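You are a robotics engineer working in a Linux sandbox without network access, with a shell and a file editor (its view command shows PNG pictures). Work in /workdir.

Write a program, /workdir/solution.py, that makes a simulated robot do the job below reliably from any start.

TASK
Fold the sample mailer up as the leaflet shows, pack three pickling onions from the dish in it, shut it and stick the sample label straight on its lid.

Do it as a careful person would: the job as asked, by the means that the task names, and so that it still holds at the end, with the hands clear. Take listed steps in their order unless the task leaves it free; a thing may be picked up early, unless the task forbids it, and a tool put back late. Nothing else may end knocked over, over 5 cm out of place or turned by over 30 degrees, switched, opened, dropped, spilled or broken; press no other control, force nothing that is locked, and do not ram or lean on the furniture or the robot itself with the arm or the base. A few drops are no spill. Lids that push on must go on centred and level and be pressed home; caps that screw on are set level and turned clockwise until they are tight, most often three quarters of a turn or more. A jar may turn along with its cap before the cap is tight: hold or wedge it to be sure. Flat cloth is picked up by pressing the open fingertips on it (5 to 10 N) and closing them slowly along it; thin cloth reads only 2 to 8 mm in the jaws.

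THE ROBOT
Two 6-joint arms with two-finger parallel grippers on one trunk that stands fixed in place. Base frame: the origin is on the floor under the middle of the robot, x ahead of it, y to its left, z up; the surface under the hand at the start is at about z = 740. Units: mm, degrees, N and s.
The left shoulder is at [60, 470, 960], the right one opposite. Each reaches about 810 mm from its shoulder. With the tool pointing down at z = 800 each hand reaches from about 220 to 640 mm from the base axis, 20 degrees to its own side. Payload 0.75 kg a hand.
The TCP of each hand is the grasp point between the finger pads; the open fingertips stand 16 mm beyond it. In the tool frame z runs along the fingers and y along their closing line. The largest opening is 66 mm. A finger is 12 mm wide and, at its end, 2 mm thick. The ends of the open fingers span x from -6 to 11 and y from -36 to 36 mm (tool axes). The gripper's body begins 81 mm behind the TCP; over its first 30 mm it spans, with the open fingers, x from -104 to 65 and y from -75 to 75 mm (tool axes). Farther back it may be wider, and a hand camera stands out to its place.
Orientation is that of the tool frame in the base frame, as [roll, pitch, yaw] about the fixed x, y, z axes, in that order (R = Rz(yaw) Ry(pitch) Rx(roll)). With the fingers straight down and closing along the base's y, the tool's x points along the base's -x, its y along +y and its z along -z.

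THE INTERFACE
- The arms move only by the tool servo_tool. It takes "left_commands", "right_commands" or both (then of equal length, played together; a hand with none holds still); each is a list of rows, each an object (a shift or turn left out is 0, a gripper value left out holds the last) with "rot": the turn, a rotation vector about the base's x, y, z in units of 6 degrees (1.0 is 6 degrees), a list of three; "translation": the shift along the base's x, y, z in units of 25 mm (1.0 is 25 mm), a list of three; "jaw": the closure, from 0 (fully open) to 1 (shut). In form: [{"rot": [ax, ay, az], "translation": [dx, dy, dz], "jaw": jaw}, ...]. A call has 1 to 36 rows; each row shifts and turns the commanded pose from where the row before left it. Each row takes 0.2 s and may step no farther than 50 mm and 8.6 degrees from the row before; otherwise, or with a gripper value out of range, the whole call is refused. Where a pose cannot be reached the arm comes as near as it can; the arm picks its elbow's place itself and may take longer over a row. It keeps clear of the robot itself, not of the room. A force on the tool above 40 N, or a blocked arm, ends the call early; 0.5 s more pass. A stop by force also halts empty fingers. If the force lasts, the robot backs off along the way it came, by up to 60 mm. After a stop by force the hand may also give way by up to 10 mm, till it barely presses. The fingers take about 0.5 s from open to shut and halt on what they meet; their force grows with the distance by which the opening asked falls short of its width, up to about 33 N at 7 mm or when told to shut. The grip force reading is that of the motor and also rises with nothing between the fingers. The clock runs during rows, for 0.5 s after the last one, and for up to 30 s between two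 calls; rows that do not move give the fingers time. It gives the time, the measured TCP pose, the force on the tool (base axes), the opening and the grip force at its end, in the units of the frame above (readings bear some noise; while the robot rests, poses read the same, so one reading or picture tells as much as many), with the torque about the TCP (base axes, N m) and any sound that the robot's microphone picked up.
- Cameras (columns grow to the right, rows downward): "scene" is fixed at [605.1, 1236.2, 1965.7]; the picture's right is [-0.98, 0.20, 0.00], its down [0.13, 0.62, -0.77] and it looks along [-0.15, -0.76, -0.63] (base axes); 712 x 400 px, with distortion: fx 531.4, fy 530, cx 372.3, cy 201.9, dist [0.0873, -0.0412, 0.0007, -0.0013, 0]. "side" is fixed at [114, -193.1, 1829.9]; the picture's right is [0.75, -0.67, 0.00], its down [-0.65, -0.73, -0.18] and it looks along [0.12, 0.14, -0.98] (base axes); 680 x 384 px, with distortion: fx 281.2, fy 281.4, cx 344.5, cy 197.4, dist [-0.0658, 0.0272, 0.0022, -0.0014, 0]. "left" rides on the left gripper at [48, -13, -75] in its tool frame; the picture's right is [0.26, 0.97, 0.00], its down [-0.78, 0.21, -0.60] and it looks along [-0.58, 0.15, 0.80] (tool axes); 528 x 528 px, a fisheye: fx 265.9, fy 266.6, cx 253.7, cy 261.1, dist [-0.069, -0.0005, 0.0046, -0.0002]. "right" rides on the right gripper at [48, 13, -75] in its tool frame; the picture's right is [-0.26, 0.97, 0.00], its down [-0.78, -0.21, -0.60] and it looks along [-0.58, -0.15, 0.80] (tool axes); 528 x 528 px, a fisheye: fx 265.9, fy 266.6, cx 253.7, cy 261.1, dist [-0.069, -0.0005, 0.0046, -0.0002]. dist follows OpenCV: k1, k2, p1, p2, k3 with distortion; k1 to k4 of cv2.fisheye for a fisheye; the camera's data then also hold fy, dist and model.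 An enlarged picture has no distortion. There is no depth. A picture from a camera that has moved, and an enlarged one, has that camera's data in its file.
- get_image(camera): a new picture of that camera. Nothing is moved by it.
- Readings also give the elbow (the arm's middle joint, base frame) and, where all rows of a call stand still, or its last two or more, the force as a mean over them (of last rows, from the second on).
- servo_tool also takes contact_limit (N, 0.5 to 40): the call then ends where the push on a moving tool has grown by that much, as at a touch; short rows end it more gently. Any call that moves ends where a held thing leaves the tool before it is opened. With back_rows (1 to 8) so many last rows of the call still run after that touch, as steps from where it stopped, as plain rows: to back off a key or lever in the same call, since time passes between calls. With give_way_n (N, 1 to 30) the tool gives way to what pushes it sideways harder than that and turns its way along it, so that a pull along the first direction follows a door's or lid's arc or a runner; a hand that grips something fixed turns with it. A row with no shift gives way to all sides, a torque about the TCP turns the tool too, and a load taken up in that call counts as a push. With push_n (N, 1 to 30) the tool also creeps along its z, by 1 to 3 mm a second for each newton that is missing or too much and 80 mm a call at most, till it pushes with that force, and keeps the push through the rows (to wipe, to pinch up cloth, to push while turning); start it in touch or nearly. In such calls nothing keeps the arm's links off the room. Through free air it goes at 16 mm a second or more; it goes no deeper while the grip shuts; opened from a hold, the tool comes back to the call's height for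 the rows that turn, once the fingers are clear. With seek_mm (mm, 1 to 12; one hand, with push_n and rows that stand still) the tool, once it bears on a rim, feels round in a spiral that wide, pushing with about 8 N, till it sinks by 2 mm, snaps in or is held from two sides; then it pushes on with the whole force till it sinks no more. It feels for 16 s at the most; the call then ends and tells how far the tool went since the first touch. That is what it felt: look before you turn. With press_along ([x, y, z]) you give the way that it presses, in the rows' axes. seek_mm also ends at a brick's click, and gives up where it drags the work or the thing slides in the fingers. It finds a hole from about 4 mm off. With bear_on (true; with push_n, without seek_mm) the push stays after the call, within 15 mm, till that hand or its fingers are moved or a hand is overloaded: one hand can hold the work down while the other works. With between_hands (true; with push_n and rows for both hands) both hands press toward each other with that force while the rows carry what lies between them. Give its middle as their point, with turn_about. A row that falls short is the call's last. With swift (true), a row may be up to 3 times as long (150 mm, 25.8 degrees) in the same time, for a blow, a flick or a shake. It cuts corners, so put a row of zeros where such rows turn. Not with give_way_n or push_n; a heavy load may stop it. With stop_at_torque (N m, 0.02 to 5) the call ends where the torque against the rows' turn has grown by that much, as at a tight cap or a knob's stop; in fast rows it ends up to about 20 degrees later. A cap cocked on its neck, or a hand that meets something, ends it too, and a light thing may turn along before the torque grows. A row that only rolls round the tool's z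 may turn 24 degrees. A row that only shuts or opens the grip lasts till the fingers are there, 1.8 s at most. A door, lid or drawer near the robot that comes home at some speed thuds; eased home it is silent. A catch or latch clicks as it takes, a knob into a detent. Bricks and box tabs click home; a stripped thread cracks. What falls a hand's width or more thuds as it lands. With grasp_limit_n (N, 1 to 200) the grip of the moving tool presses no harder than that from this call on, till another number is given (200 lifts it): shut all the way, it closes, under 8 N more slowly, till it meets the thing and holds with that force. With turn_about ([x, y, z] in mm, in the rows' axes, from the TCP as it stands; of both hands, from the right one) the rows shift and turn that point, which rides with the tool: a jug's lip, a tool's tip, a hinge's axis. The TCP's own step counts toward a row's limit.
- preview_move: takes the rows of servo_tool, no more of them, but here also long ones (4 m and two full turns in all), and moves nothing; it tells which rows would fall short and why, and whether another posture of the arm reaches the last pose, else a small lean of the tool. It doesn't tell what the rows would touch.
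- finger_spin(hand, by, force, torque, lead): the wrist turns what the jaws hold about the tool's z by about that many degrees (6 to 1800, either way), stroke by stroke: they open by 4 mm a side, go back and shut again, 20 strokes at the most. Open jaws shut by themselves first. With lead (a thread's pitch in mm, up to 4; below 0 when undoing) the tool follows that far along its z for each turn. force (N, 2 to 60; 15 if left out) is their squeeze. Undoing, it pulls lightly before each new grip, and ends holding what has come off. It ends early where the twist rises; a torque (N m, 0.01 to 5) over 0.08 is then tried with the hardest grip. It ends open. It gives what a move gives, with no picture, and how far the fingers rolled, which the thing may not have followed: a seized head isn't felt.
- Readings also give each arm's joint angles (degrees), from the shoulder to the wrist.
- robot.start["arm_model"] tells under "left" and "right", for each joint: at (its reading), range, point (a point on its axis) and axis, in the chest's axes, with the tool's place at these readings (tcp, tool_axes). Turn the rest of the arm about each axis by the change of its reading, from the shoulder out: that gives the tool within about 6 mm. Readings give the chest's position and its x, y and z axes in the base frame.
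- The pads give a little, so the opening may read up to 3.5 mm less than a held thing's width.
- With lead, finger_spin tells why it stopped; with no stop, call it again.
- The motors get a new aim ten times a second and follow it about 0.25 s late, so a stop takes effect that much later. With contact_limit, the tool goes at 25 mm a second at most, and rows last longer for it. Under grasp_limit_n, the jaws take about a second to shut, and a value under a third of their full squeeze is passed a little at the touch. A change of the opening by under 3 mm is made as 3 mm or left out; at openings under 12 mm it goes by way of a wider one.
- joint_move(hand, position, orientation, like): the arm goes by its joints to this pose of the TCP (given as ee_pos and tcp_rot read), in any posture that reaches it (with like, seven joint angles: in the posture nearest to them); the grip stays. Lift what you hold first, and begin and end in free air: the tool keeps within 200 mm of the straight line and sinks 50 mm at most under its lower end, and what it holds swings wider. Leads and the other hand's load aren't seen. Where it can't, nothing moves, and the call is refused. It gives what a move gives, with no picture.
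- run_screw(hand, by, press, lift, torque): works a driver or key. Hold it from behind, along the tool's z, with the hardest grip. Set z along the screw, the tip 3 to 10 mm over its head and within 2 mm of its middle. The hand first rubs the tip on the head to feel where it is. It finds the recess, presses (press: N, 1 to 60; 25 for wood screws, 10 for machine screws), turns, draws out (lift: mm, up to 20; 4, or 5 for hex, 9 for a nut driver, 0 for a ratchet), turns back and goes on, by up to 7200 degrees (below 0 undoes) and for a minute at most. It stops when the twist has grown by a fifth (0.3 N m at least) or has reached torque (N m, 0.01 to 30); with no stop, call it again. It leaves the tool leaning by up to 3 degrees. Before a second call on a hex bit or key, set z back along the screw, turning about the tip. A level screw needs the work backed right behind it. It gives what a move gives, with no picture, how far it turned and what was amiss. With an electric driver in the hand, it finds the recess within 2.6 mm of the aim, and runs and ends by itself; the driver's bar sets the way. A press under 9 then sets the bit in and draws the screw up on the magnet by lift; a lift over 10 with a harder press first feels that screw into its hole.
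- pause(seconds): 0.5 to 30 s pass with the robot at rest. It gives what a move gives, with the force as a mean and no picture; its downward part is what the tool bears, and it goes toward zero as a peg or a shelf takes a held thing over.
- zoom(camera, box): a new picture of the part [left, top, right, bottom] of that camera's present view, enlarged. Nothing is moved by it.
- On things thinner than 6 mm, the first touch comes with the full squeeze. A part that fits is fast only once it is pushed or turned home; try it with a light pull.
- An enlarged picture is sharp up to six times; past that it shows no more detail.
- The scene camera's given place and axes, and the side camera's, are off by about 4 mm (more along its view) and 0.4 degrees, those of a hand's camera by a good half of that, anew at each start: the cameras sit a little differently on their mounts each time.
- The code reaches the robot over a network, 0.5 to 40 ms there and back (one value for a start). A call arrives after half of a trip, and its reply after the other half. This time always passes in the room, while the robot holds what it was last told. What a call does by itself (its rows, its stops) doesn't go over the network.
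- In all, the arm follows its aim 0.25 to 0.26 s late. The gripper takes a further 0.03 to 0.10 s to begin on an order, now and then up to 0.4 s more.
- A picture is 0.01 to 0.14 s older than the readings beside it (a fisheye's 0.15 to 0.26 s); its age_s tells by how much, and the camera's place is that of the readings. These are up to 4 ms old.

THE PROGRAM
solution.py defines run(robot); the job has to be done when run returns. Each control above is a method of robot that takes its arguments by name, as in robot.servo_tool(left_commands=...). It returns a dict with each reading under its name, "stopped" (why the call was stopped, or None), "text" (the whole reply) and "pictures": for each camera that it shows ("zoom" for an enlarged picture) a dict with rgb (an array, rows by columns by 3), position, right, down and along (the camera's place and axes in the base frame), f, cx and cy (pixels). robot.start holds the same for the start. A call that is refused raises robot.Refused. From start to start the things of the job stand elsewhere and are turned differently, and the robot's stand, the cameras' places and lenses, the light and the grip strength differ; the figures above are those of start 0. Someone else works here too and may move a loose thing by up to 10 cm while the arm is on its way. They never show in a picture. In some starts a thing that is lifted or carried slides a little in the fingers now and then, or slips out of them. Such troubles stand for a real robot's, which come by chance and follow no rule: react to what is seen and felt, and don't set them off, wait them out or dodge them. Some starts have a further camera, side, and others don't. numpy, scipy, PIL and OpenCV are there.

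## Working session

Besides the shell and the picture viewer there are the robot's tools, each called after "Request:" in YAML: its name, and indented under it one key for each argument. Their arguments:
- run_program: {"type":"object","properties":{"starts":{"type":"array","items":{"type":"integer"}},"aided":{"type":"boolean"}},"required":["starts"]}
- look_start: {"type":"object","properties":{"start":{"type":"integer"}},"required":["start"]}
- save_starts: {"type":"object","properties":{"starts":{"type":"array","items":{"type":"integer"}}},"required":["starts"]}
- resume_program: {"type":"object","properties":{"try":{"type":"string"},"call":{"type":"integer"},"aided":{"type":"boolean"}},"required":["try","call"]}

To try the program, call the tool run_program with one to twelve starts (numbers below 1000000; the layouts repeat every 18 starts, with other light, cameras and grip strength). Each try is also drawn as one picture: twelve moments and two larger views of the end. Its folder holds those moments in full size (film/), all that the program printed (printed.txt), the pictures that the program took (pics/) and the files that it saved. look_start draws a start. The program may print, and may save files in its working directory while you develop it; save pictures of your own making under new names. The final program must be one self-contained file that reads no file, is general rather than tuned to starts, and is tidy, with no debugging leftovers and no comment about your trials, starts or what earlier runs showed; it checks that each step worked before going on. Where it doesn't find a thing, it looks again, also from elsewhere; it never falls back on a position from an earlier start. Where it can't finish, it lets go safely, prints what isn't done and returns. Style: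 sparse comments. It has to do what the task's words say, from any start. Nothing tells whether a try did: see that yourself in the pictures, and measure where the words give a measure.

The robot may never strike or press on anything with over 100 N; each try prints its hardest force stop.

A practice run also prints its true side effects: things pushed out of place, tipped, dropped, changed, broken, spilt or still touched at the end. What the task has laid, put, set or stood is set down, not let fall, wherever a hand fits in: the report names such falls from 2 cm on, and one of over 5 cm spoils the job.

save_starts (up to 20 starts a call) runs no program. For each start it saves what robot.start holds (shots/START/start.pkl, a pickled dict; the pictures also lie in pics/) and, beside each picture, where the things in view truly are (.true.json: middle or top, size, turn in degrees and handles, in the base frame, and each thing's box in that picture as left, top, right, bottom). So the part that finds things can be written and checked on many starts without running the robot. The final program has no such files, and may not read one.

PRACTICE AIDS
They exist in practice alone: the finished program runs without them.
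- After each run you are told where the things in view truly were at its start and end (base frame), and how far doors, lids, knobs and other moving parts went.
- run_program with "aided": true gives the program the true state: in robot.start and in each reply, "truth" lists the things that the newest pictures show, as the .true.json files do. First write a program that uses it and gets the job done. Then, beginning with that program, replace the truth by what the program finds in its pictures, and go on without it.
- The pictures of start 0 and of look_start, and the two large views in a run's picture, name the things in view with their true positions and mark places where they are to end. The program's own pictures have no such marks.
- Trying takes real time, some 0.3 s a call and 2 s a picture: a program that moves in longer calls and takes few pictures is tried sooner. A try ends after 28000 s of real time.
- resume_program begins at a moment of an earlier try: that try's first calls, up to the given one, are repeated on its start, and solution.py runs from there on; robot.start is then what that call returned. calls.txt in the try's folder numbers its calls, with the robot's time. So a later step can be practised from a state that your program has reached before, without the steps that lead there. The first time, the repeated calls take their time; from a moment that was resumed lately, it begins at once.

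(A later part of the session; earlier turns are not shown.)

```bash
cd /workdir && cat src/b_cam.py src/c_model.py src/d_fit.py
```

```text
class View:
    """A picture with its camera."""

    def __init__(self, picture):
        self.rgb = picture["rgb"]
        axes = np.column_stack([picture["right"], picture["down"], picture["along"]])
        self.T = pose(Rotation.from_matrix(axes).as_matrix(), picture["position"])
        self.f = vec(picture["f"], picture.get("fy", picture["f"]))
        self.c = vec(picture["cx"], picture["cy"])
        self.k = picture.get("dist")
        self.fisheye = picture.get("model") == "fisheye"

    def project(self, P, T=None):
        q = apply(inv(self.T if T is None else T), P)
        x, y, z = q[..., 0], q[..., 1], q[..., 2]
        k = self.k
        if self.fisheye:
            r = np.hypot(x, y) + 1e-9
            t = np.minimum(np.arctan2(r, z), 1.6)
            s = t * t
            g = t * (1 + s * (k[0] + s * (k[1] + s * (k[2] + s * k[3])))) / r
            u, v = x * g, y * g
        else:
            z = np.maximum(z, 1e-3)
            u, v = np.clip(x / z, -1.8, 1.8), np.clip(y / z, -1.8, 1.8)
            if k is not None:
                s = u * u + v * v
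                g = 1 + np.minimum(s, 2) * (k[0] + np.minimum(s, 2) * k[1])
                u, v = (u * g + 2 * k[2] * u * v + k[3] * (s + 2 * u * u),
                        v * g + k[2] * (s + 2 * v * v) + 2 * k[3] * u * v)
        return np.stack([u, v], -1) * self.f + self.c

    def rays(self, pixels, T=None):
        q = (np.asarray(pixels, float).reshape(-1, 2) - self.c) / self.f
        if self.fisheye:
            k, d = self.k, np.linalg.norm(q, axis=1) + 1e-9
            t = d.copy()
            for _ in range(12):
                s = t * t
                t = d / (1 + s * (k[0] + s * (k[1] + s * (k[2] + s * k[3]))))
            r = np.column_stack([q * (np.sin(t) / d)[:, None], np.cos(t)])
        else:
            if self.k is not None:
                q = cv2.undistortPoints(q[:, None], np.eye(3), np.array(self.k, float))[:, 0]
            r = np.column_stack([q, np.ones(len(q))])
            r /= np.linalg.norm(r, axis=1)[:, None]
        return r @ (self.T if T is None else T)[:3, :3].T

    def on_level(self, pixels, z):
        r, o = self.rays(pixels), self.T[:3, 3]
        return o + r * ((z - o[2]) / r[:, 2])[:, None]

    def inside(self, uv, margin=3):
        h, w = self.rgb.shape[:2]
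        ok = (uv[..., 0] > margin) & (uv[..., 0] < w - 1 - margin)
        ok &= (uv[..., 1] > margin) & (uv[..., 1] < h - 1 - margin)
        if self.fisheye:
            ok &= np.linalg.norm((uv - self.c) / self.f, axis=-1) < 0.98
        return ok


def sample(image, uv):
    uv = np.asarray(uv, np.float32)
    flat = uv.reshape(-1, uv.shape[-2], 2)
    out = cv2.remap(image, flat[..., 0], flat[..., 1], cv2.INTER_LINEAR)
    return out.reshape(uv.shape[:-1] + image.shape[2:])


CARD = 3.0


def blank_panels():
    """Panels of the flat blank: parent, a point on the crease, the way out, outline."""
    def both(half):
        return half + [(-u, v) for u, v in half[::-1]]

    notch = [(10 * cos(a), -121.4 + 10 * sin(a)) for a in (0, 30, 60, 89)]
    panels = {
        "base": (None, (0, 0), (0, 1), both([(98.3, -56.5), (98.3, 56.5)])),
        "front": ("base", (0, -56.5), (0, -1), both(notch[::-1] + [(95, -121.4), (95, -56.5)])),
        "back": ("base", (0, 56.5), (0, 1), both([(95, 56.5), (95, 121.4)])),
        "lid": ("back", (0, 121.4), (0, 1), both([(87.3, 121.4), (87.3, 231.2)])),
        "tuck": ("lid", (0, 231.2), (0, 1), both(
            [(82.3, 231.2), (82.3, 268), (80.3, 277), (76, 283), (70, 287.5), (62, 289.3)])),
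    }
    ear = [(95, 58.8), (143.5, 58.8), (147, 62), (147, 103), (123.5, 117.6), (95, 119)]
    wing = [(87.3, 123), (101.7, 126.7), (113.3, 133.7), (123.3, 143), (135, 156.3),
            (142.5, 170), (142.5, 203.5), (87.3, 223.3)]
    for s, side in ((1, "R"), (-1, "L")):
        for name, parent, u, outline in (
                ("outer", "base", 98.3, [(98.3, -57.7), (163.2, -57.7), (163.2, 57.7), (98.3, 57.7)]),
                ("top", "outer" + side, 163.2, [(163.2, -54), (170.1, -53.6), (170.1, 53.6), (163.2, 54)]),
                ("inner", "top" + side, 170.1, [(170.1, -53.6), (234.3, -50.7), (234.3, 50.7), (170.1, 53.6)]),
                ("backear", "back", 95, ear),
                ("frontear", "front", 95, [(a, -b) for a, b in ear[::-1]]),
                ("wing", "lid", 87.3, wing)):
            panels[name + side] = (parent, (s * u, 0), (s, 0), [(s * a, b) for a, b in outline[::s]])
    return panels


PANELS = blank_panels()
CREASES = list(PANELS)[1:]


def hinge(at, out, angle):
    c, s, d, p = cos(angle), sin(angle), vec(*out, 0), vec(*at, 0)
    R = np.eye(3) + (c - 1) * (np.outer(d, d) + np.outer(Z, Z)) + s * (np.outer(Z, d) - np.outer(d, Z))
    return pose(R, p - R @ p)


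def panel_frames(angles):
    """Where each panel lies in the mailer's frame (u right, v back, w up). "tilt" lifts all before the back wall."""
    tilt = angles.get("tilt", 0)
    frames = {"base": pose(p=(0, 0, CARD / 2)) @ hinge((0, 56.5), (0, -1), tilt)}
    for name in CREASES:
        parent, at, out, _ = PANELS[name]
        frames[name] = frames[parent] @ hinge(at, out, angles.get(name, 0) + tilt * (name == "back"))
    return frames


def in_outline(name, q, margin=0.0):
    mask = OUTLINE_DEPTH[name]
    i = np.clip(np.rint(q[..., 1] + 130).astype(int), 0, mask.shape[0] - 1)
    j = np.clip(np.rint(q[..., 0] + 245).astype(int), 0, mask.shape[1] - 1)
    return mask[i, j] > margin


def outline_depth(outline):
    mask = np.zeros((430, 490), np.uint8)
    cv2.fillPoly(mask, [np.rint((np.array(outline) + (245, 130)) * 16).astype(np.int32)], 1, shift=4)
    return (ndimage.distance_transform_edt(mask) - ndimage.distance_transform_edt(1 - mask)).astype(np.float32)


OUTLINE_DEPTH = {name: outline_depth(p[3]) for name, p in PANELS.items()}


def edge_points(step=5.0):
    """Points along the panels' borders: panel, place, outward normal, and the panel beyond, if any."""
    rows = []
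    for k, (name, (parent, _, _, outline)) in enumerate(PANELS.items()):
        outline = np.array(outline, float)
        joined = [n for n, p in PANELS.items() if p[0] == name or n == parent]
        for a, b in zip(outline, np.roll(outline, -1, 0)):
            length = np.linalg.norm(b - a)
            if length < 4.5:
                continue
            n = vec(b[1] - a[1], a[0] - b[0]) / length
            count = max(1, int(length / step))
            for t in (np.arange(count) + 0.5) / count:
                p = a + t * (b - a)
                beyond = [list(PANELS).index(m) for m in joined if in_outline(m, p + 2 * n)]
                rows.append((k, *p, 0, *n, 0, beyond[0] if beyond else -1))
    rows = np.array(rows)
    return rows[:, 0].astype(int), rows[:, 1:4], rows[:, 4:7], rows[:, 7].astype(int)


EDGE_PANEL, EDGE_AT, EDGE_OUT, EDGE_BEYOND = edge_points()


class Shot(View):
    """A view prepared for finding card in it, with what is known of its camera's error."""

    def __init__(self, picture, source=None, sigma=(0.7, 0.2)):
        super().__init__(picture)
        self.given, self.source, self.sigma = self.T, source, np.repeat(sigma, 3)
        self.state = source.state() if source else None
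        self.place()
        self.balance()

    def place(self):
        """Puts the camera where the calibration of its source says."""
        self.start, self.pivot, self.basis = self.given, self.given[:3, 3], None
        if self.source:
            self.start, self.pivot, self.basis = self.source.camera(self.given, self.state)
        self.T, self.error = self.start, np.zeros(6)

    def table_colour(self):
        grid = np.mgrid[190:620:8, -480:480:8, TABLE:TABLE + 1].reshape(3, -1).T
        uv = self.project(grid)
        seen = sample(self.rgb, uv[None])[0][self.inside(uv)]
        if len(seen) < 30:
            seen = self.rgb[::8, ::8].reshape(-1, 3)
        return np.maximum(np.median(seen[seen[:, 2] >= np.percentile(seen[:, 2], 97) * 0.75], 0), 1)

    def balance(self):
        white = self.source.white if self.source and self.source.white is not None else self.table_colour()
        self.colour = c = cv2.GaussianBlur(self.rgb.astype(np.float32), (0, 0), 0.7) / np.float32(white)
        self.light = c.mean(2)
        self.warm = c[..., 0] - c[..., 2]
        soft = cv2.GaussianBlur(c, (0, 0), 0.8)
        self.ratio = 2 * (soft[..., 0] - soft[..., 2]) / (soft[..., 0] + soft[..., 2] + 0.08)
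        self.card = np.clip((self.ratio - 0.2) / 0.16, 0, 1)
        self.clear = (1 - self.card) * np.clip((self.light - 0.33) / 0.12, 0, 1)
        self.hue = (soft[..., 1] - soft[..., 2]) / np.maximum(soft[..., 0] - soft[..., 2], 0.05)

    def moved(self, error):
        R = from_rotvec(error[3:])
        return pose(R, self.pivot + error[:3] - R @ self.pivot) @ self.start


class Mailer:
    """Where the mailer stands and how far each crease is folded."""

    def __init__(self, x, y, yaw, angles=None):
        self.place = vec(x, y, yaw)
        self.angles = dict.fromkeys(CREASES + ["tilt"], 0.0)
        self.angles.update(angles or {})

    def copy(self):
        return Mailer(*self.place, self.angles)

    @property
    def T(self):
        return pose(turn(Z, self.place[2]), (*self.place[:2], TABLE))

    def frames(self):
        T = self.T
        return np.array([T @ F for F in panel_frames(self.angles).values()])

    def points(self):
        return np.vstack([apply(F, P) for F, P in zip(self.frames(), PANEL_GRID)])


def first_hit(frames, origin, points, skip):
    """For each line of sight, the nearest panel crossed and how far along (1 is at the point)."""
    near, which = np.full(len(points), np.inf), np.full(len(points), -1)
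    for k, name in enumerate(PANELS):
        to_panel = inv(frames[k])
        o = apply(to_panel, origin)
        d = apply(to_panel, points) - o
        t = -o[2] / np.where(np.abs(d[:, 2]) < 1e-9, 1e-9, d[:, 2])
        hit = (t > 0) & (t < near) & (skip != k) & in_outline(name, o + d * t[:, None])
        near[hit], which[hit] = t[hit], k
    return near, which


def visible_edges(shot, frames):
    """Model edges in view: panel, point on it, pixel, pixel normal, whether on the outline."""
    eye = shot.T[:3, 3]
    facing = np.einsum("ki,ki->k", frames[:, :3, 2], eye - frames[:, :3, 3])
    F = frames[EDGE_PANEL]
    local = EDGE_AT + np.outer(np.sign(facing)[EDGE_PANEL] * CARD / 2, Z)
    crease = EDGE_BEYOND >= 0
    local[crease] += EDGE_OUT[crease] * 1.0
    P = np.einsum("kij,kj->ki", F[:, :3, :3], local) + F[:, :3, 3]
    out = np.einsum("kij,kj->ki", F[:, :3, :3], EDGE_OUT)
    along = np.cross(F[:, :3, 2], out)
    uv = shot.project(P)
    t = shot.project(P + along * 0.5) - uv
    n = np.column_stack([t[:, 1], -t[:, 0]]) / (np.linalg.norm(t, axis=1)[:, None] + 1e-9)
    spread = np.einsum("ki,ki->k", n, shot.project(P + out) - uv)
    n *= np.sign(spread)[:, None]
    distance = np.linalg.norm(P - eye, axis=1)
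    near, _ = first_hit(frames, eye, P - out * 2, EDGE_PANEL)
    ok = shot.inside(uv, 6) & ((1 - near) * distance < 4) & (np.abs(spread) > 0.1)
    ok &= np.abs(facing[EDGE_PANEL]) / distance > 0.12
    beside = eye + shot.rays(uv + n * 5) * distance[:, None]
    near, behind = first_hit(frames, eye, beside, EDGE_PANEL)
    near2, _ = first_hit(frames, eye, eye + shot.rays(uv + n * 2.5) * distance[:, None], EDGE_PANEL)
    outline = (behind < 0) & ~np.isfinite(near2)
    bent = np.einsum("ki,ki->k", F[:, :3, 2], frames[behind][:, :3, 2]) < 0.9
    gap = np.abs(np.einsum("ki,ki->k", frames[behind][:, :3, 2], P - frames[behind][:, :3, 3]))
    inner = (behind >= 0) & ((gap > 7) | (crease & bent & (behind == EDGE_BEYOND)))
    outline &= ~crease | (np.einsum("ki,ki->k", F[:, :3, 2], frames[EDGE_BEYOND][:, :3, 2]) < 0.9)
    ok &= outline | inner
    return EDGE_PANEL[ok], local[ok], uv[ok], n[ok], outline[ok]


def find_edges(shot, uv, n, outline, reach):
    """How far along each normal the edge shows in the picture, and how surely."""
    d = np.arange(-reach - 7, reach + 8)
    side = np.column_stack([-n[:, 1], n[:, 0]])
    line = uv[:, None] + n[:, None] * d[None, :, None]
    valid = shot.inside(line, 1)
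    stack = np.dstack([shot.card, shot.clear, shot.warm, np.log(shot.colour[..., 0] + 0.05)])
    profile = sum(sample(stack, line + side[:, None] * k) for k in (-1.5, 0, 1.5)) / 3
    card, clear, warm, red = np.moveaxis(profile, -1, 0)

    def window(a, first, last):
        return sum(np.roll(a, -k, 1) for k in range(first, last + 1)) / (last - first + 1)

    fall = (np.roll(warm, 1, 1) - np.roll(warm, -1, 1)) / (window(warm, -4, -2).clip(0.03) + 0.02)
    rim = window(card * valid, -4, -2) * window(clear * valid, 3, 5) * np.clip(fall, 0, 1) / 0.4
    step = np.abs(np.roll(red, 1, 1) - np.roll(red, -1, 1))
    fold = window(card * valid, -5, -2) * window(card * valid, 2, 5) * np.clip(step / 0.16, 0, 1.5) * 0.7
    score = np.where(outline[:, None], rim, fold)[:, 6:-6]
    d = d[6:-6]
    best = np.argmax(np.minimum(score[:, 1:-1], 1) * (1 - 0.5 * (d[1:-1] / (reach + 1.0)) ** 2)
                     + 0.01 * score[:, 1:-1], 1) + 1
    k = np.arange(len(uv))
    for _ in range(2):
        best = np.clip(best + np.argmax([score[k, best + j] for j in (-1, 0, 1)], 0) - 1, 1, len(d) - 2)
    a, b, c = score[k, best - 1], score[k, best], score[k, best + 1]
    shift = np.clip(0.5 * (c - a) / np.maximum(2 * b - a - c, 1e-6), -0.5, 0.5)
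    weight = np.clip((b - 0.25) / 0.35, 0, 1) * np.where(outline, 1, 0.5)
    return d[best] + shift, weight


def fit(mailer, shots, place_sigma=(5, 5, 2), free=None, reaches=(24, 14, 8, 4, 3), learn=False):
    """Moves the model and the cameras till the edges match. free: crease -> doubt in degrees."""
    free = free or {}
    names = list(free)
    count = 3 + len(names)
    prior = np.r_[mailer.place, [mailer.angles[c] for c in names], np.zeros(6 * len(shots))]
    sigma = np.concatenate([place_sigma, list(free.values())] + [s.sigma for s in shots])
    spread = np.diag(sigma ** 2.0)
    bases = {}
    for i, shot in enumerate(shots):
        if shot.source:
            B = bases.setdefault(shot.source, np.zeros((len(sigma), shot.basis.shape[1])))
            B[count + 6 * i:count + 6 * i + 6] = shot.basis
    for source, B in bases.items():
        spread += B @ source.spread @ B.T
    stiffness = np.linalg.inv(spread)
    x = np.concatenate([prior[:count]] + [s.error for s in shots])

    def model(x):
        return Mailer(*x[:3], {**mailer.angles, **dict(zip(names, x[3:count]))})

    def world(frames, panel, local):
        F = frames[panel]
        return np.einsum("kij,kj->ki", F[:, :3, :3], local) + F[:, :3, 3]

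    for reach in reaches:
        frames = model(x).frames()
        nudged = [model(x + 0.05 * e).frames() for e in np.eye(len(x))[:count]]
        rows = []
        for i, shot in enumerate(shots):
            mine = slice(count + 6 * i, count + 6 * i + 6)
            shot.T = shot.moved(x[mine])
            panel, local, uv, n, outline = visible_edges(shot, frames)
            shot.matches = None
            if not len(uv):
                continue
            d, w = find_edges(shot, uv, n, outline, reach)
            J = np.zeros((len(uv), len(x)))
            for j in range(count):
                J[:, j] = np.sum(n * (shot.project(world(nudged[j], panel, local)) - uv), 1) / 0.05
            P = world(frames, panel, local)
            for j, e in enumerate(np.eye(6)):
                J[:, mine.start + j] = np.sum(n * (shot.project(P, shot.moved(x[mine] + 0.05 * e)) - uv), 1) / 0.05
            shot.matches = (uv, n, d, w, outline, panel)
            rows.append((J, d, w))
        if not rows:
            break
        J, d, w = (np.concatenate(a) for a in zip(*rows))
        step = np.zeros(len(x))
        for scale in (0.6, 0.4, 0.25, 0.25):
            scale = max(reach * scale, 1.0)
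            W = w / (1 + ((d - J @ step) / scale) ** 2) ** 2 / (9 + 2 * scale ** 2)
            H = J.T @ (J * W[:, None]) + stiffness
            step = np.linalg.solve(H, J.T @ (W * d) + stiffness @ (prior - x))
        x = x + step
    found = model(x)
    found.doubt = dict(zip(["x", "y", "yaw"] + names, np.sqrt(np.diag(np.linalg.inv(H))))) if rows else {}
    found.support = float(np.sum(w * (np.abs(d - J @ step) < 1.5))) if rows else 0.0
    found.cost = float((x - prior) @ stiffness @ (x - prior))
    for i, shot in enumerate(shots):
        shot.error = x[count + 6 * i:count + 6 * i + 6]
        shot.T = shot.moved(shot.error)
    if learn and rows:
        for source, B in bases.items():
            gain = source.spread @ B.T @ stiffness
            source.errors = source.errors + gain @ (x - prior)
            source.spread = source.spread - gain @ (spread - np.linalg.inv(H)) @ gain.T
    return found



def panel_grid(step):
    grid = np.mgrid[-240:240:step, -125:295:step, 0:1].reshape(3, -1).T.astype(float)
    return [grid[in_outline(name, grid, 2)] for name in PANELS]


PANEL_GRID = panel_grid(16)


def search(mailer, shots, reach, turns):
    """The place, within reach of the present one, at which most of the model falls on card."""
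    best = mailer.copy()
    points = np.vstack([apply(F, P) for F, P in zip(panel_frames(mailer.angles).values(), PANEL_GRID)])
    for step, span, yaws in ((20, reach, turns), (5, 15, np.arange(-6, 7, 2))):
        shifts = np.mgrid[-span:span + 1:step, -span:span + 1:step, 0:1].reshape(3, -1).T
        scores = []
        for yaw in yaws:
            P = apply(Mailer(*best.place + (0, 0, yaw)).T, points) + shifts[:, None]
            score = -0.01 * (np.linalg.norm(shifts, axis=1) + abs(yaw))
            for shot in shots:
                uv = shot.project(P)
                score = score + np.sum(sample(shot.card - shot.clear, uv) * shot.inside(uv), 1)
            scores.append(score)
        i, j = np.unravel_index(np.argmax(scores), np.shape(scores))
        best.place = best.place + (*shifts[j, :2], yaws[i])
    return best


def agreement(mailer, shots, reach=2):
    """How well the pictures bear out the model: its outline filled, and its edges."""
    frames, total = mailer.frames(), 0.0
    for shot in shots:
        mask = np.zeros(shot.card.shape, np.uint8)
        for k, (_, _, _, outline) in enumerate(PANELS.values()):
            corners = np.c_[outline, np.zeros(len(outline))]
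            rim = np.linspace(corners, np.roll(corners, -1, 0), 4, endpoint=False, axis=1).reshape(-1, 3)
            cv2.fillPoly(mask, [np.rint(shot.project(apply(frames[k], rim)) * 8).astype(np.int32)], 1, shift=3)
        scale = np.linalg.norm(shot.T[:3, 3] - frames[0][:3, 3]) / shot.f[0]
        total += np.sum((shot.card - shot.clear)[mask > 0]) * scale ** 2 / 60
        _, _, uv, n, outline = visible_edges(shot, frames)
        if len(uv):
            seen = sample(np.maximum(shot.card, shot.clear), np.stack([uv - 3 * n, uv + 3 * n])).min(0)
            total += np.sum(find_edges(shot, uv, n, outline, reach)[1] - 0.3 * seen * np.where(outline, 1, 0.5))
    return total
```

```bash
cd /workdir && cat src/d_things.py src/g_job.py
```

```text
def level_grid(low, high, z, step):
    grid = np.mgrid[low[0]:high[0]:step, low[1]:high[1]:step].transpose(1, 2, 0)
    return np.dstack([grid, np.full(grid.shape[:2], z)])


def onion_colour(shot, mailer):
    """Where a picture is yellower than the mailer's card."""
    uv = shot.project(mailer.points())[None]
    hues = sample(shot.hue, uv)[shot.inside(uv) & (sample(shot.card, uv) > 0.5)]
    hue = np.median(hues) if len(hues) > 40 else 0.55
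    return shot.card * np.clip((shot.hue - hue - 0.04) / 0.06, 0, 1) * np.clip((shot.light - 0.2) / 0.15, 0, 1)


def find_onions(shots, mailer):
    """The middles of the onions in view, the surest first."""
    grid = level_grid((130, -440), (660, 600), TABLE + 23, 2.0)
    onion, table = np.zeros((2, *grid.shape[:2]))
    for shot in shots:
        uv = shot.project(grid)
        weight = shot.inside(uv) * (1 if shot.fisheye else 0.4)
        onion += weight * sample(onion_colour(shot, mailer), uv)
        table += weight * sample(shot.clear, uv)
    mask = onion / (onion + 2 * table + 0.1)
    r = 2 * np.hypot(*np.mgrid[-20:21, -20:21])
    disc, ring = r < 19, (r > 28) & (r < 40)
    score, found = cv2.filter2D(mask, -1, disc / disc.sum() - ring / ring.sum()), []
    while score.max() > 0.3:
        middle = grid[np.unravel_index(score.argmax(), score.shape)]
        score[np.linalg.norm(grid - middle, axis=2) < 34] = 0
        for _ in range(3):
            near = mask * (np.linalg.norm(grid - middle, axis=2) < 23)
            middle = np.tensordot(near, grid) / near.sum()
        found.append(middle)
    return found


FEEDER_TOP = TABLE + 75


def label_frame(place, z=FEEDER_TOP):
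    """x runs along the label from its free end, y across it; the origin is its middle."""
    return pose(turn(Z, place[2]), (*place[:2], z))


def spot_label(shots):
    """Roughly where a white label lies on its dark feeder: x, y and heading."""
    grid = level_grid((120, -600), (560, -180), FEEDER_TOP, 3.0)
    cells = np.mgrid[-110:111:3, -110:111:3, 0:1].reshape(3, -1).T
    maps = []
    for shot in shots:
        uv = shot.project(grid)
        light, shown = sample(shot.light, uv), shot.inside(uv)
        maps.append(np.where(shown, np.clip(light / np.percentile(light[shown], 85), 0.4, 0.8) * 5 - 3, 0))
    best = (0.45, None)
    for heading in range(-60, 61, 6):
        a, b, _ = (cells @ turn(Z, heading)).T.reshape(3, 74, 74)
        white = (np.abs(a) < 42) & (np.abs(b) < 27)
        dark = (a > -15) & (a < 90) & (np.abs(b) < 55) & ((a > 48) | (np.abs(b) > 33))
        score = sum(np.maximum(np.minimum(cv2.filter2D(m, -1, white / white.sum()), cv2.filter2D(m, -1, -1.0 * dark / dark.sum())), 0)
                    for m in maps)
        if score.max() > best[0]:
            best = score.max(), vec(*grid[np.unravel_index(score.argmax(), score.shape)][:2], heading)
    return best[1]


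def fit_label(shots, place, z=FEEDER_TOP, reach=12):
    """The place near this one at which the label's outline parts white from darker ground, and how clearly it does."""
    along, across = np.arange(-42, 43, 3.0), np.arange(-27, 28, 3.0)
    rim = np.array([(a, 30 * s, 0, 0, s, 0) for a in along for s in (1, -1)] + [(45 * s, b, 0, s, 0, 0) for b in across for s in (1, -1)])
    for step, width in ((reach / 4, 3.0), (1.0, 1.5), (0.3, 1.0)):
        offsets = np.mgrid[-4:5, -4:5, -4:5].reshape(3, -1).T * (step, step, min(step, 2.0))
        frames = np.array([label_frame(place + d, z) for d in offsets])
        inner, outer = (np.einsum("kij,nj->kni", frames[:, :3, :3], rim[:, :3] + k * rim[:, 3:]) + frames[:, None, :3, 3]
                        for k in (-width, width))
        score = 0
        for shot in shots:
            a, b, blue = shot.project(inner), shot.project(outer), shot.colour[..., 2]
            score = score + np.mean(np.clip(sample(blue, a) - sample(blue, b), -0.1, 0.4) * shot.inside(b), 1)
        place = place + offsets[score.argmax()]
    return place, score.max() / 0.4


BOUNDS = np.vstack([box_points((110, -560, 805), (175, 560, 850)), box_points((620, -200, 740), (640, 200, 950))])

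# For each stage: the mailer's x, the y within the arms' reach, and the room (from v, to v, width) to its left and right.
ROOM = {
    "back": (295, (-65, 55), [(-65, 65, 242)], [(-65, 65, 250), (100, 300, 305)]),
    "front": (380, (-65, 50), [(-65, 65, 242)], [(-160, -40, 297), (-50, 150, 280)]),
    "earsL": (380, (-70, 50), [(-150, 100, 250)], [(-65, 65, 245)]),
    "earsR": (380, (-65, 50), [(-65, 65, 242)], [(-120, 100, 292)]),
    "sideL": (380, (-70, 35), [(-65, 65, 260)], [(-65, 65, 245)]),
    "sideR": (385, (0, 90), [(-65, 65, 160)], [(-65, 65, 330)]),
    "box": (372, (-42, -26), [], []),
}


def lean(degrees, heading=0.0):
    """The way from the fingertips to the wrist: tilted from upright toward u, turned by heading toward v."""
    return vec(sin(degrees) * cos(heading), sin(degrees) * sin(heading), cos(degrees))


def facing(degrees, heading, roll):
    """The camera's side of a leaning hand: toward the robot at no heading and roll, upward at a roll of 90."""
    level = vec(sin(heading), -cos(heading), 0)
    return level * cos(roll) + np.cross(level, lean(degrees, heading)) * sin(roll)


class Bench:
    """Moves given in the mailer's frame. side is 1 for the right hand and -1 for the left, which mirrors u."""

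    def __init__(self, rig, mailer):
        self.rig, self.mailer, self.around = rig, mailer, {}

    def hand(self, side):
        return self.rig.right if side > 0 else self.rig.left

    def along(self, side, v):
        return self.mailer.T[:3, :3] @ (vec(side, 1, 1) * v)

    def tool(self, side, at, back, camera=-Y, finger=None, gap=66.0):
        """Tool pose with the shut fingertips at a point, or the tip of the finger that lies toward `finger`."""
        R = aim(-self.along(side, back), self.along(side, camera))
        tip = vec(2, 0, 16)
        if finger is not None:
            tip[1] = np.sign(R[:, 1] @ self.along(side, finger)) * (gap / 2 + 0.5)
        return pose(R, apply(self.mailer.T, vec(side, 1, 1) * at) - R @ tip)

    def above(self, T, height):
        return shifted(T, (0, 0, max(0.0, TABLE + height - T[2, 3])))

    def rise(self, hands, height):
        paths = {h: [(self.above(h.aimed, height), None, np.zeros(3))] for h in hands if h.aimed[2, 3] < TABLE + height - 2}
        if paths:
            self.rig.fly(paths)

    def things(self, hand):
        """Points on all that a hand has to keep clear of."""
        frames, other = self.mailer.frames(), self.hand(hand.side)
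        card = [apply(F, np.vstack([P, EDGE_AT[EDGE_PANEL == k][::2]])) for k, (F, P) in enumerate(zip(frames, PANEL_GRID))]
        gripper = [apply(other.T, box_points(*box)) for box in hull(other.jaw)]
        return np.vstack(card + gripper + [BOUNDS] + list(self.around.values()))

    def cross(self, hand, T, jaw):
        self.rig.swing(hand, hand.route(hand.posture(T), jaw, self.things(hand)), jaw)

    def park(self, *sides, height=100):
        """Takes hands to their own sides of the mailer, from where their cameras see it."""
        self.rise([self.hand(side) for side in sides], height)
        for side in sides:
            self.cross(self.hand(side), self.tool(side, vec(250, -25, 130), Z), self.hand(side).jaw)

    def travel(self, goals, height=60, within=1.5):
        """Each hand rises, crosses over at that height or more, and comes down to its (pose, jaw)."""
        self.rise(goals, height)
        for hand, (T, jaw) in goals.items():
            self.cross(hand, self.above(T, height), jaw)
        self.rig.fly({h: [T] for h, (T, _) in goals.items()}, within=within)

    def go(self, side, T, jaw, height=60):
        self.travel({self.hand(side): (T, jaw)}, height)

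    def expect(self, **angles):
        self.mailer.angles.update(angles)

    def angle(self, *names):
        return min(self.mailer.angles[name] for name in names)

    def views(self):
        rig, frames = self.rig, self.mailer.frames()
        points = np.vstack([apply(F, P[::4]) for F, P in zip(frames, PANEL_GRID) if len(P)])
        return rig.close_ups(points, 70) + [rig.shot(hand.name) for hand in rig.hands]

    def look(self, **ranges):
        """Finds the mailer anew, with the named creases anywhere in their ranges. Tells how far it has moved."""
        before, shots = self.mailer, self.views()
        free = {name: 3.0 for name, angle in before.angles.items() if abs(angle) > 0.5}
        free.update({name: 8.0 for name in ranges})

        def fitted(guess):
            for shot in shots:
                shot.place()
            return fit(guess, shots, (8, 8, 4), free, (16, 9, 5, 3, 3))

        found = fitted(before)
        elsewhere = search(before, shots, 120, np.arange(-30, 31, 10))
        if np.abs((elsewhere.place - found.place) * (1, 1, 3)).max() > 14:
            found = max([(agreement(m, shots), k, m) for k, m in enumerate(fitted(g) for g in (elsewhere, before))])[2]
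        for name, (low, high) in ranges.items():
            guesses = [Mailer(*found.place, {**found.angles, name: a}) for a in np.arange(low, high + 1, 7.0)]
            guess = max(guesses + [found], key=lambda m: agreement(m, shots, 4))
            if abs(guess.angles[name] - found.angles[name]) > 7:
                found = fitted(guess)
        self.mailer = found
        looked(self, shots, ranges)
        return np.abs((found.place - before.place) * (1, 1, 2)).max()

    def confirm(self):
        """A last look before a hand takes hold of the loose mailer."""
        if self.look() > 12:
            raise Moved("the mailer has been moved")

    def touch(self, goals, force, gap=6):
        """Lowers each hand from over its pose till it presses on what lies there. Tells how much higher that is."""
        rig = self.rig
        rig.move({h: [shifted(T, (0, 0, gap))] * 2 for h, T in goals.items()}, speed=6)
        heights = {h: [h.T[2, 3] - T[2, 3]] for h, T in goals.items()}
        for h in goals:
            h.command = shifted(h.command, (0, 0, np.clip(heights[h][0] - gap, -6, 3)))
        moving = list(goals)
        for height in [*np.arange(gap - 4.5, 2, -4), *np.arange(1.5, -14, -2)]:
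            rig.move({h: [shifted(goals[h], (0, 0, height))] for h in moving}, speed=4)
            for h in moving:
                heights[h].append(h.T[2, 3] - goals[h][2, 3])
            moving = [h for h in moving if heights[h][-1] < height + 2.6 or heights[h][-2] > heights[h][-1] + 0.7]
            if not moving:
                break
        else:
            raise Failed("a hand felt no surface under it")
        for h, T in goals.items():
            log("   touch", h.name, np.array(heights[h]), "xy", (h.T - T)[:2, 3], h.force)
        sunk = self.press({h: shifted(T, (0, 0, heights[h][-1])) for h, T in goals.items()}, force)
        return [heights[h][-1] - sunk[h] for h in goals]

    def press(self, goals, force):
        """Pushes down with that force, short of the robot's force stop, following what gives. Tells how far it gave."""
        sunk, pressing, push = dict.fromkeys(goals, 0.0), list(goals), min(force, 10)
        for _ in range(8):
            self.rig.move({h: [(shifted(goals[h], -sunk[h] * Z), None, -push * Z)] for h in pressing})
            gave = {h: goals[h][2, 3] - sunk[h] - h.T[2, 3] for h in pressing}
            log("   touch press", push, [(h.force, round(gave[h], 1)) for h in pressing])
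            pressing = [h for h in pressing if (push < force or gave[h] > 1.5) and np.linalg.norm(h.force) < 24]
            if not pressing:
                break
            for h in pressing:
                sunk[h] += max(gave[h] - 0.8, 0)
            push = min(force, push + 4)
        return sunk

    def land(self, goals, force, gap=6):
        """A touch at table level, which also corrects the hands' height."""
        for hand, height in zip(goals, self.touch(goals, force, gap)):
            hand.local[2] -= height

    def hold(self, side, at, back, camera=-Y, height=60, force=18, gap=6):
        """Presses the card on the table with one hand's shut fingertips."""
        hand, T = self.hand(side), self.tool(side, vec(*at, CARD + 1), back, camera)
        self.go(side, shifted(T, (0, 0, gap + 16)), 1, height)
        if gap < 10:
            self.confirm()
        self.land({hand: T}, force, gap)

    def lift_off(self, *sides):
        hands = [self.hand(side) for side in sides]
        self.rig.move({h: [(shifted(h.aimed, (0, 0, 15)), None, np.zeros(3))] for h in hands}, speed=8)

    def drag(self, place, point):
        """Slides the card to a place under both hands' fingertips."""
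        def tools():
            R = self.mailer.T[:3, :3].T
            return {self.hand(s): self.tool(s, vec(*point), R @ lean(25, -90 * s) * (s, 1, 1), R @ -X * (s, 1, 1)) for s in (1, -1)}

        self.travel({h: (shifted(T, (0, 0, 22)), 1) for h, T in tools().items()})
        self.confirm()
        self.land(tools(), 9)
        first, paths = self.mailer.place, {h: [] for h in self.rig.hands}
        last = tools()
        for t in np.linspace(0.2, 1, 5):
            self.mailer.place = first + (place - first) * t * 1.2
            for h, T in tools().items():
                paths[h].append((T, None, -9 * Z + 3 * unit(T[:3, 3] - last[h][:3, 3] + 1e-6)))
            last = tools()
        self.mailer.place = place
        self.rig.move(paths, speed=16, spin=5)
        self.lift_off(1, -1)

    def lane(self, stage):
        """The place for a stage between the dish and the feeder, and how far off it the mailer may be."""
        x, reach, left, right = ROOM[stage]

        def free(name, side, bands):
            P = self.around[name]
            return min([(side * P[(P[:, 0] > x + a) & (P[:, 0] < x + b), 1]).min(initial=900) - width for a, b, width in bands], default=900)

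        low, high = np.clip([-free("feeder", -1, right), free("dish", 1, left)], *reach)
        y = (low + high) / 2 if low < high else 0.75 * low + 0.25 * high
        return vec(x, y, -90), vec(8, max(5, (high - low) / 2), 4)

    def bring(self, stage, slack=1):
        """Slides the mailer to where there is room for a stage."""
        for tried in range(6):
            place, within = self.lane(stage)
            log("bring", stage, place, within)
            if np.all(np.abs(self.mailer.place - place) <= within * (slack + 0.2 * tried)):
                return
            if self.angle("lid") > 80:
                self.drag(place, (60, 0, 68))
            elif self.angle("outerL") > 80:
                self.carry(place)
                self.let_go()
            else:
                self.drag(place, (112, 88, 4) if self.angle("back") < 10 else (150, -5, 4))
            self.park(1, -1, height=70)
            self.look()
        raise Failed("the mailer won't slide to where it can be worked on")

    def scoop(self, side, hinge, out, length, angle, force, camera=-Y, height=60):
        """Bends a flat flap up: one fingertip bears on its edge and carries it by friction. Tells if it held."""
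        rig, hand, out = self.rig, self.hand(side), vec(*out, 0)
        back = out * sin(8) + Z * cos(8)

        def at(r, a, rise=0.0):
            return self.tool(side, vec(*hinge, 0.3 + rise) + r * (out * cos(a) + Z * sin(a)), back, camera, out)

        def push(a):
            return self.along(side, -0.85 * force * (out * cos(a) + Z * sin(a)))

        self.go(side, at(length + 5, 0, 22), 0, height)
        self.land({hand: at(length + 5, 0)}, 4)
        rig.move({hand: [(at(length, 0), None, push(0) - 4 * Z)]}, speed=3)
        where(self,hand,'edge',at(length,0))
        rig.move({hand: [(hand.aimed, 1, push(0) - down * Z) for down in np.repeat((3, 2, 1, 0), 3)]}, grasp_limit_n=force)
        where(self,hand,'seat',at(length,0))
        rig.move({hand: [(at(length, a), None, push(a)) for a in (6, 12, 18, 24, 30)]}, speed=3)
        lifted = hand.width
        rig.wait(1.2)
        held = hand.width > max(30, lifted - 7)
        where(self,hand,'top %d %s'%(lifted,held),at(length,30))
        angle = angle if held else 30
        if angle > 30:
            rig.move({hand: [(at(length, a), None, push(a)) for a in np.linspace(30, angle, 5)[1:]]}, speed=3)
            where(self,hand,'top')
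        rig.move({hand: [(at(length + 6, angle), 0, np.zeros(3)), at(length + 16, angle)]}, speed=4, grasp_limit_n=200)
        return held


def calibrate(rig):
    """Finds the flat blank and, by viewing it from many sides, the errors of the arms and the cameras."""
    def stand(at, z=-Z, x=-X):
        rig.fly({h: [pose(aim(vec(1, h.side, 1) * z, vec(1, h.side, 1) * x), vec(1, h.side, 1) * at)] for h in rig.hands})
        return [rig.shot(h.name) for h in rig.hands]

    def overview():
        return rig.close_ups(np.mgrid[150:601:450, -300:301:600, TABLE:TABLE + 1].reshape(3, -1).T, 0)

    wide = stand((330, 350, 960)) + [rig.shot(name) for name in rig.fixed]
    for shot in wide:
        shot.source.white = shot.table_colour()
    after = overview()
    for _ in range(3):
        shots = list(before := after)
        for at, z, x in (((330, 130, 900), (0, 0, -1), (-1, 0, 0)), ((330, 130, 860), (0, -0.2, -1), (0, 1, 0)),
                         ((330, 130, 840), (0, -0.6, -1), (1, 0.8, 0)), ((330, 130, 860), (0, -0.2, -1), (0, 1, 0)),
                         ((300, 130, 860), (-0.3, -0.5, -1), (-1, 0, 0)), ((300, 130, 860), (0.4, 0, -1), (-1, -1, 0))):
            shots += stand(at, z, x)
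        stand((330, 350, 960))
        after = overview()
        changed = sum(np.sum((a.card > 0.8) & (b.clear > 0.8)) for a, b in zip(before, after)) / sum(a.card.sum() for a in before)
        log("changed %.4f" % changed)
        if changed < 0.01:
            break
    mailer = search(Mailer(300, 0, -90), shots, 180, np.arange(-180, 180, 10))
    spreads = {source: source.spread for source in rig.sources.values()}
    for reaches in ((40, 30, 20, 10, 5, 3), (6, 3, 3)):
        for source, spread in spreads.items():
            source.spread = spread
        for shot in shots:
            shot.place()
        mailer = fit(mailer, shots, (15, 15, 6), reaches=reaches, learn=True)
    log('calib', mailer.place, mailer.support, mailer.cost, FRESH.get('at'), rig.left.errors, rig.right.errors)
    if mailer.support < 300:
        raise Failed("the flat mailer is not to be seen")
    return mailer
```

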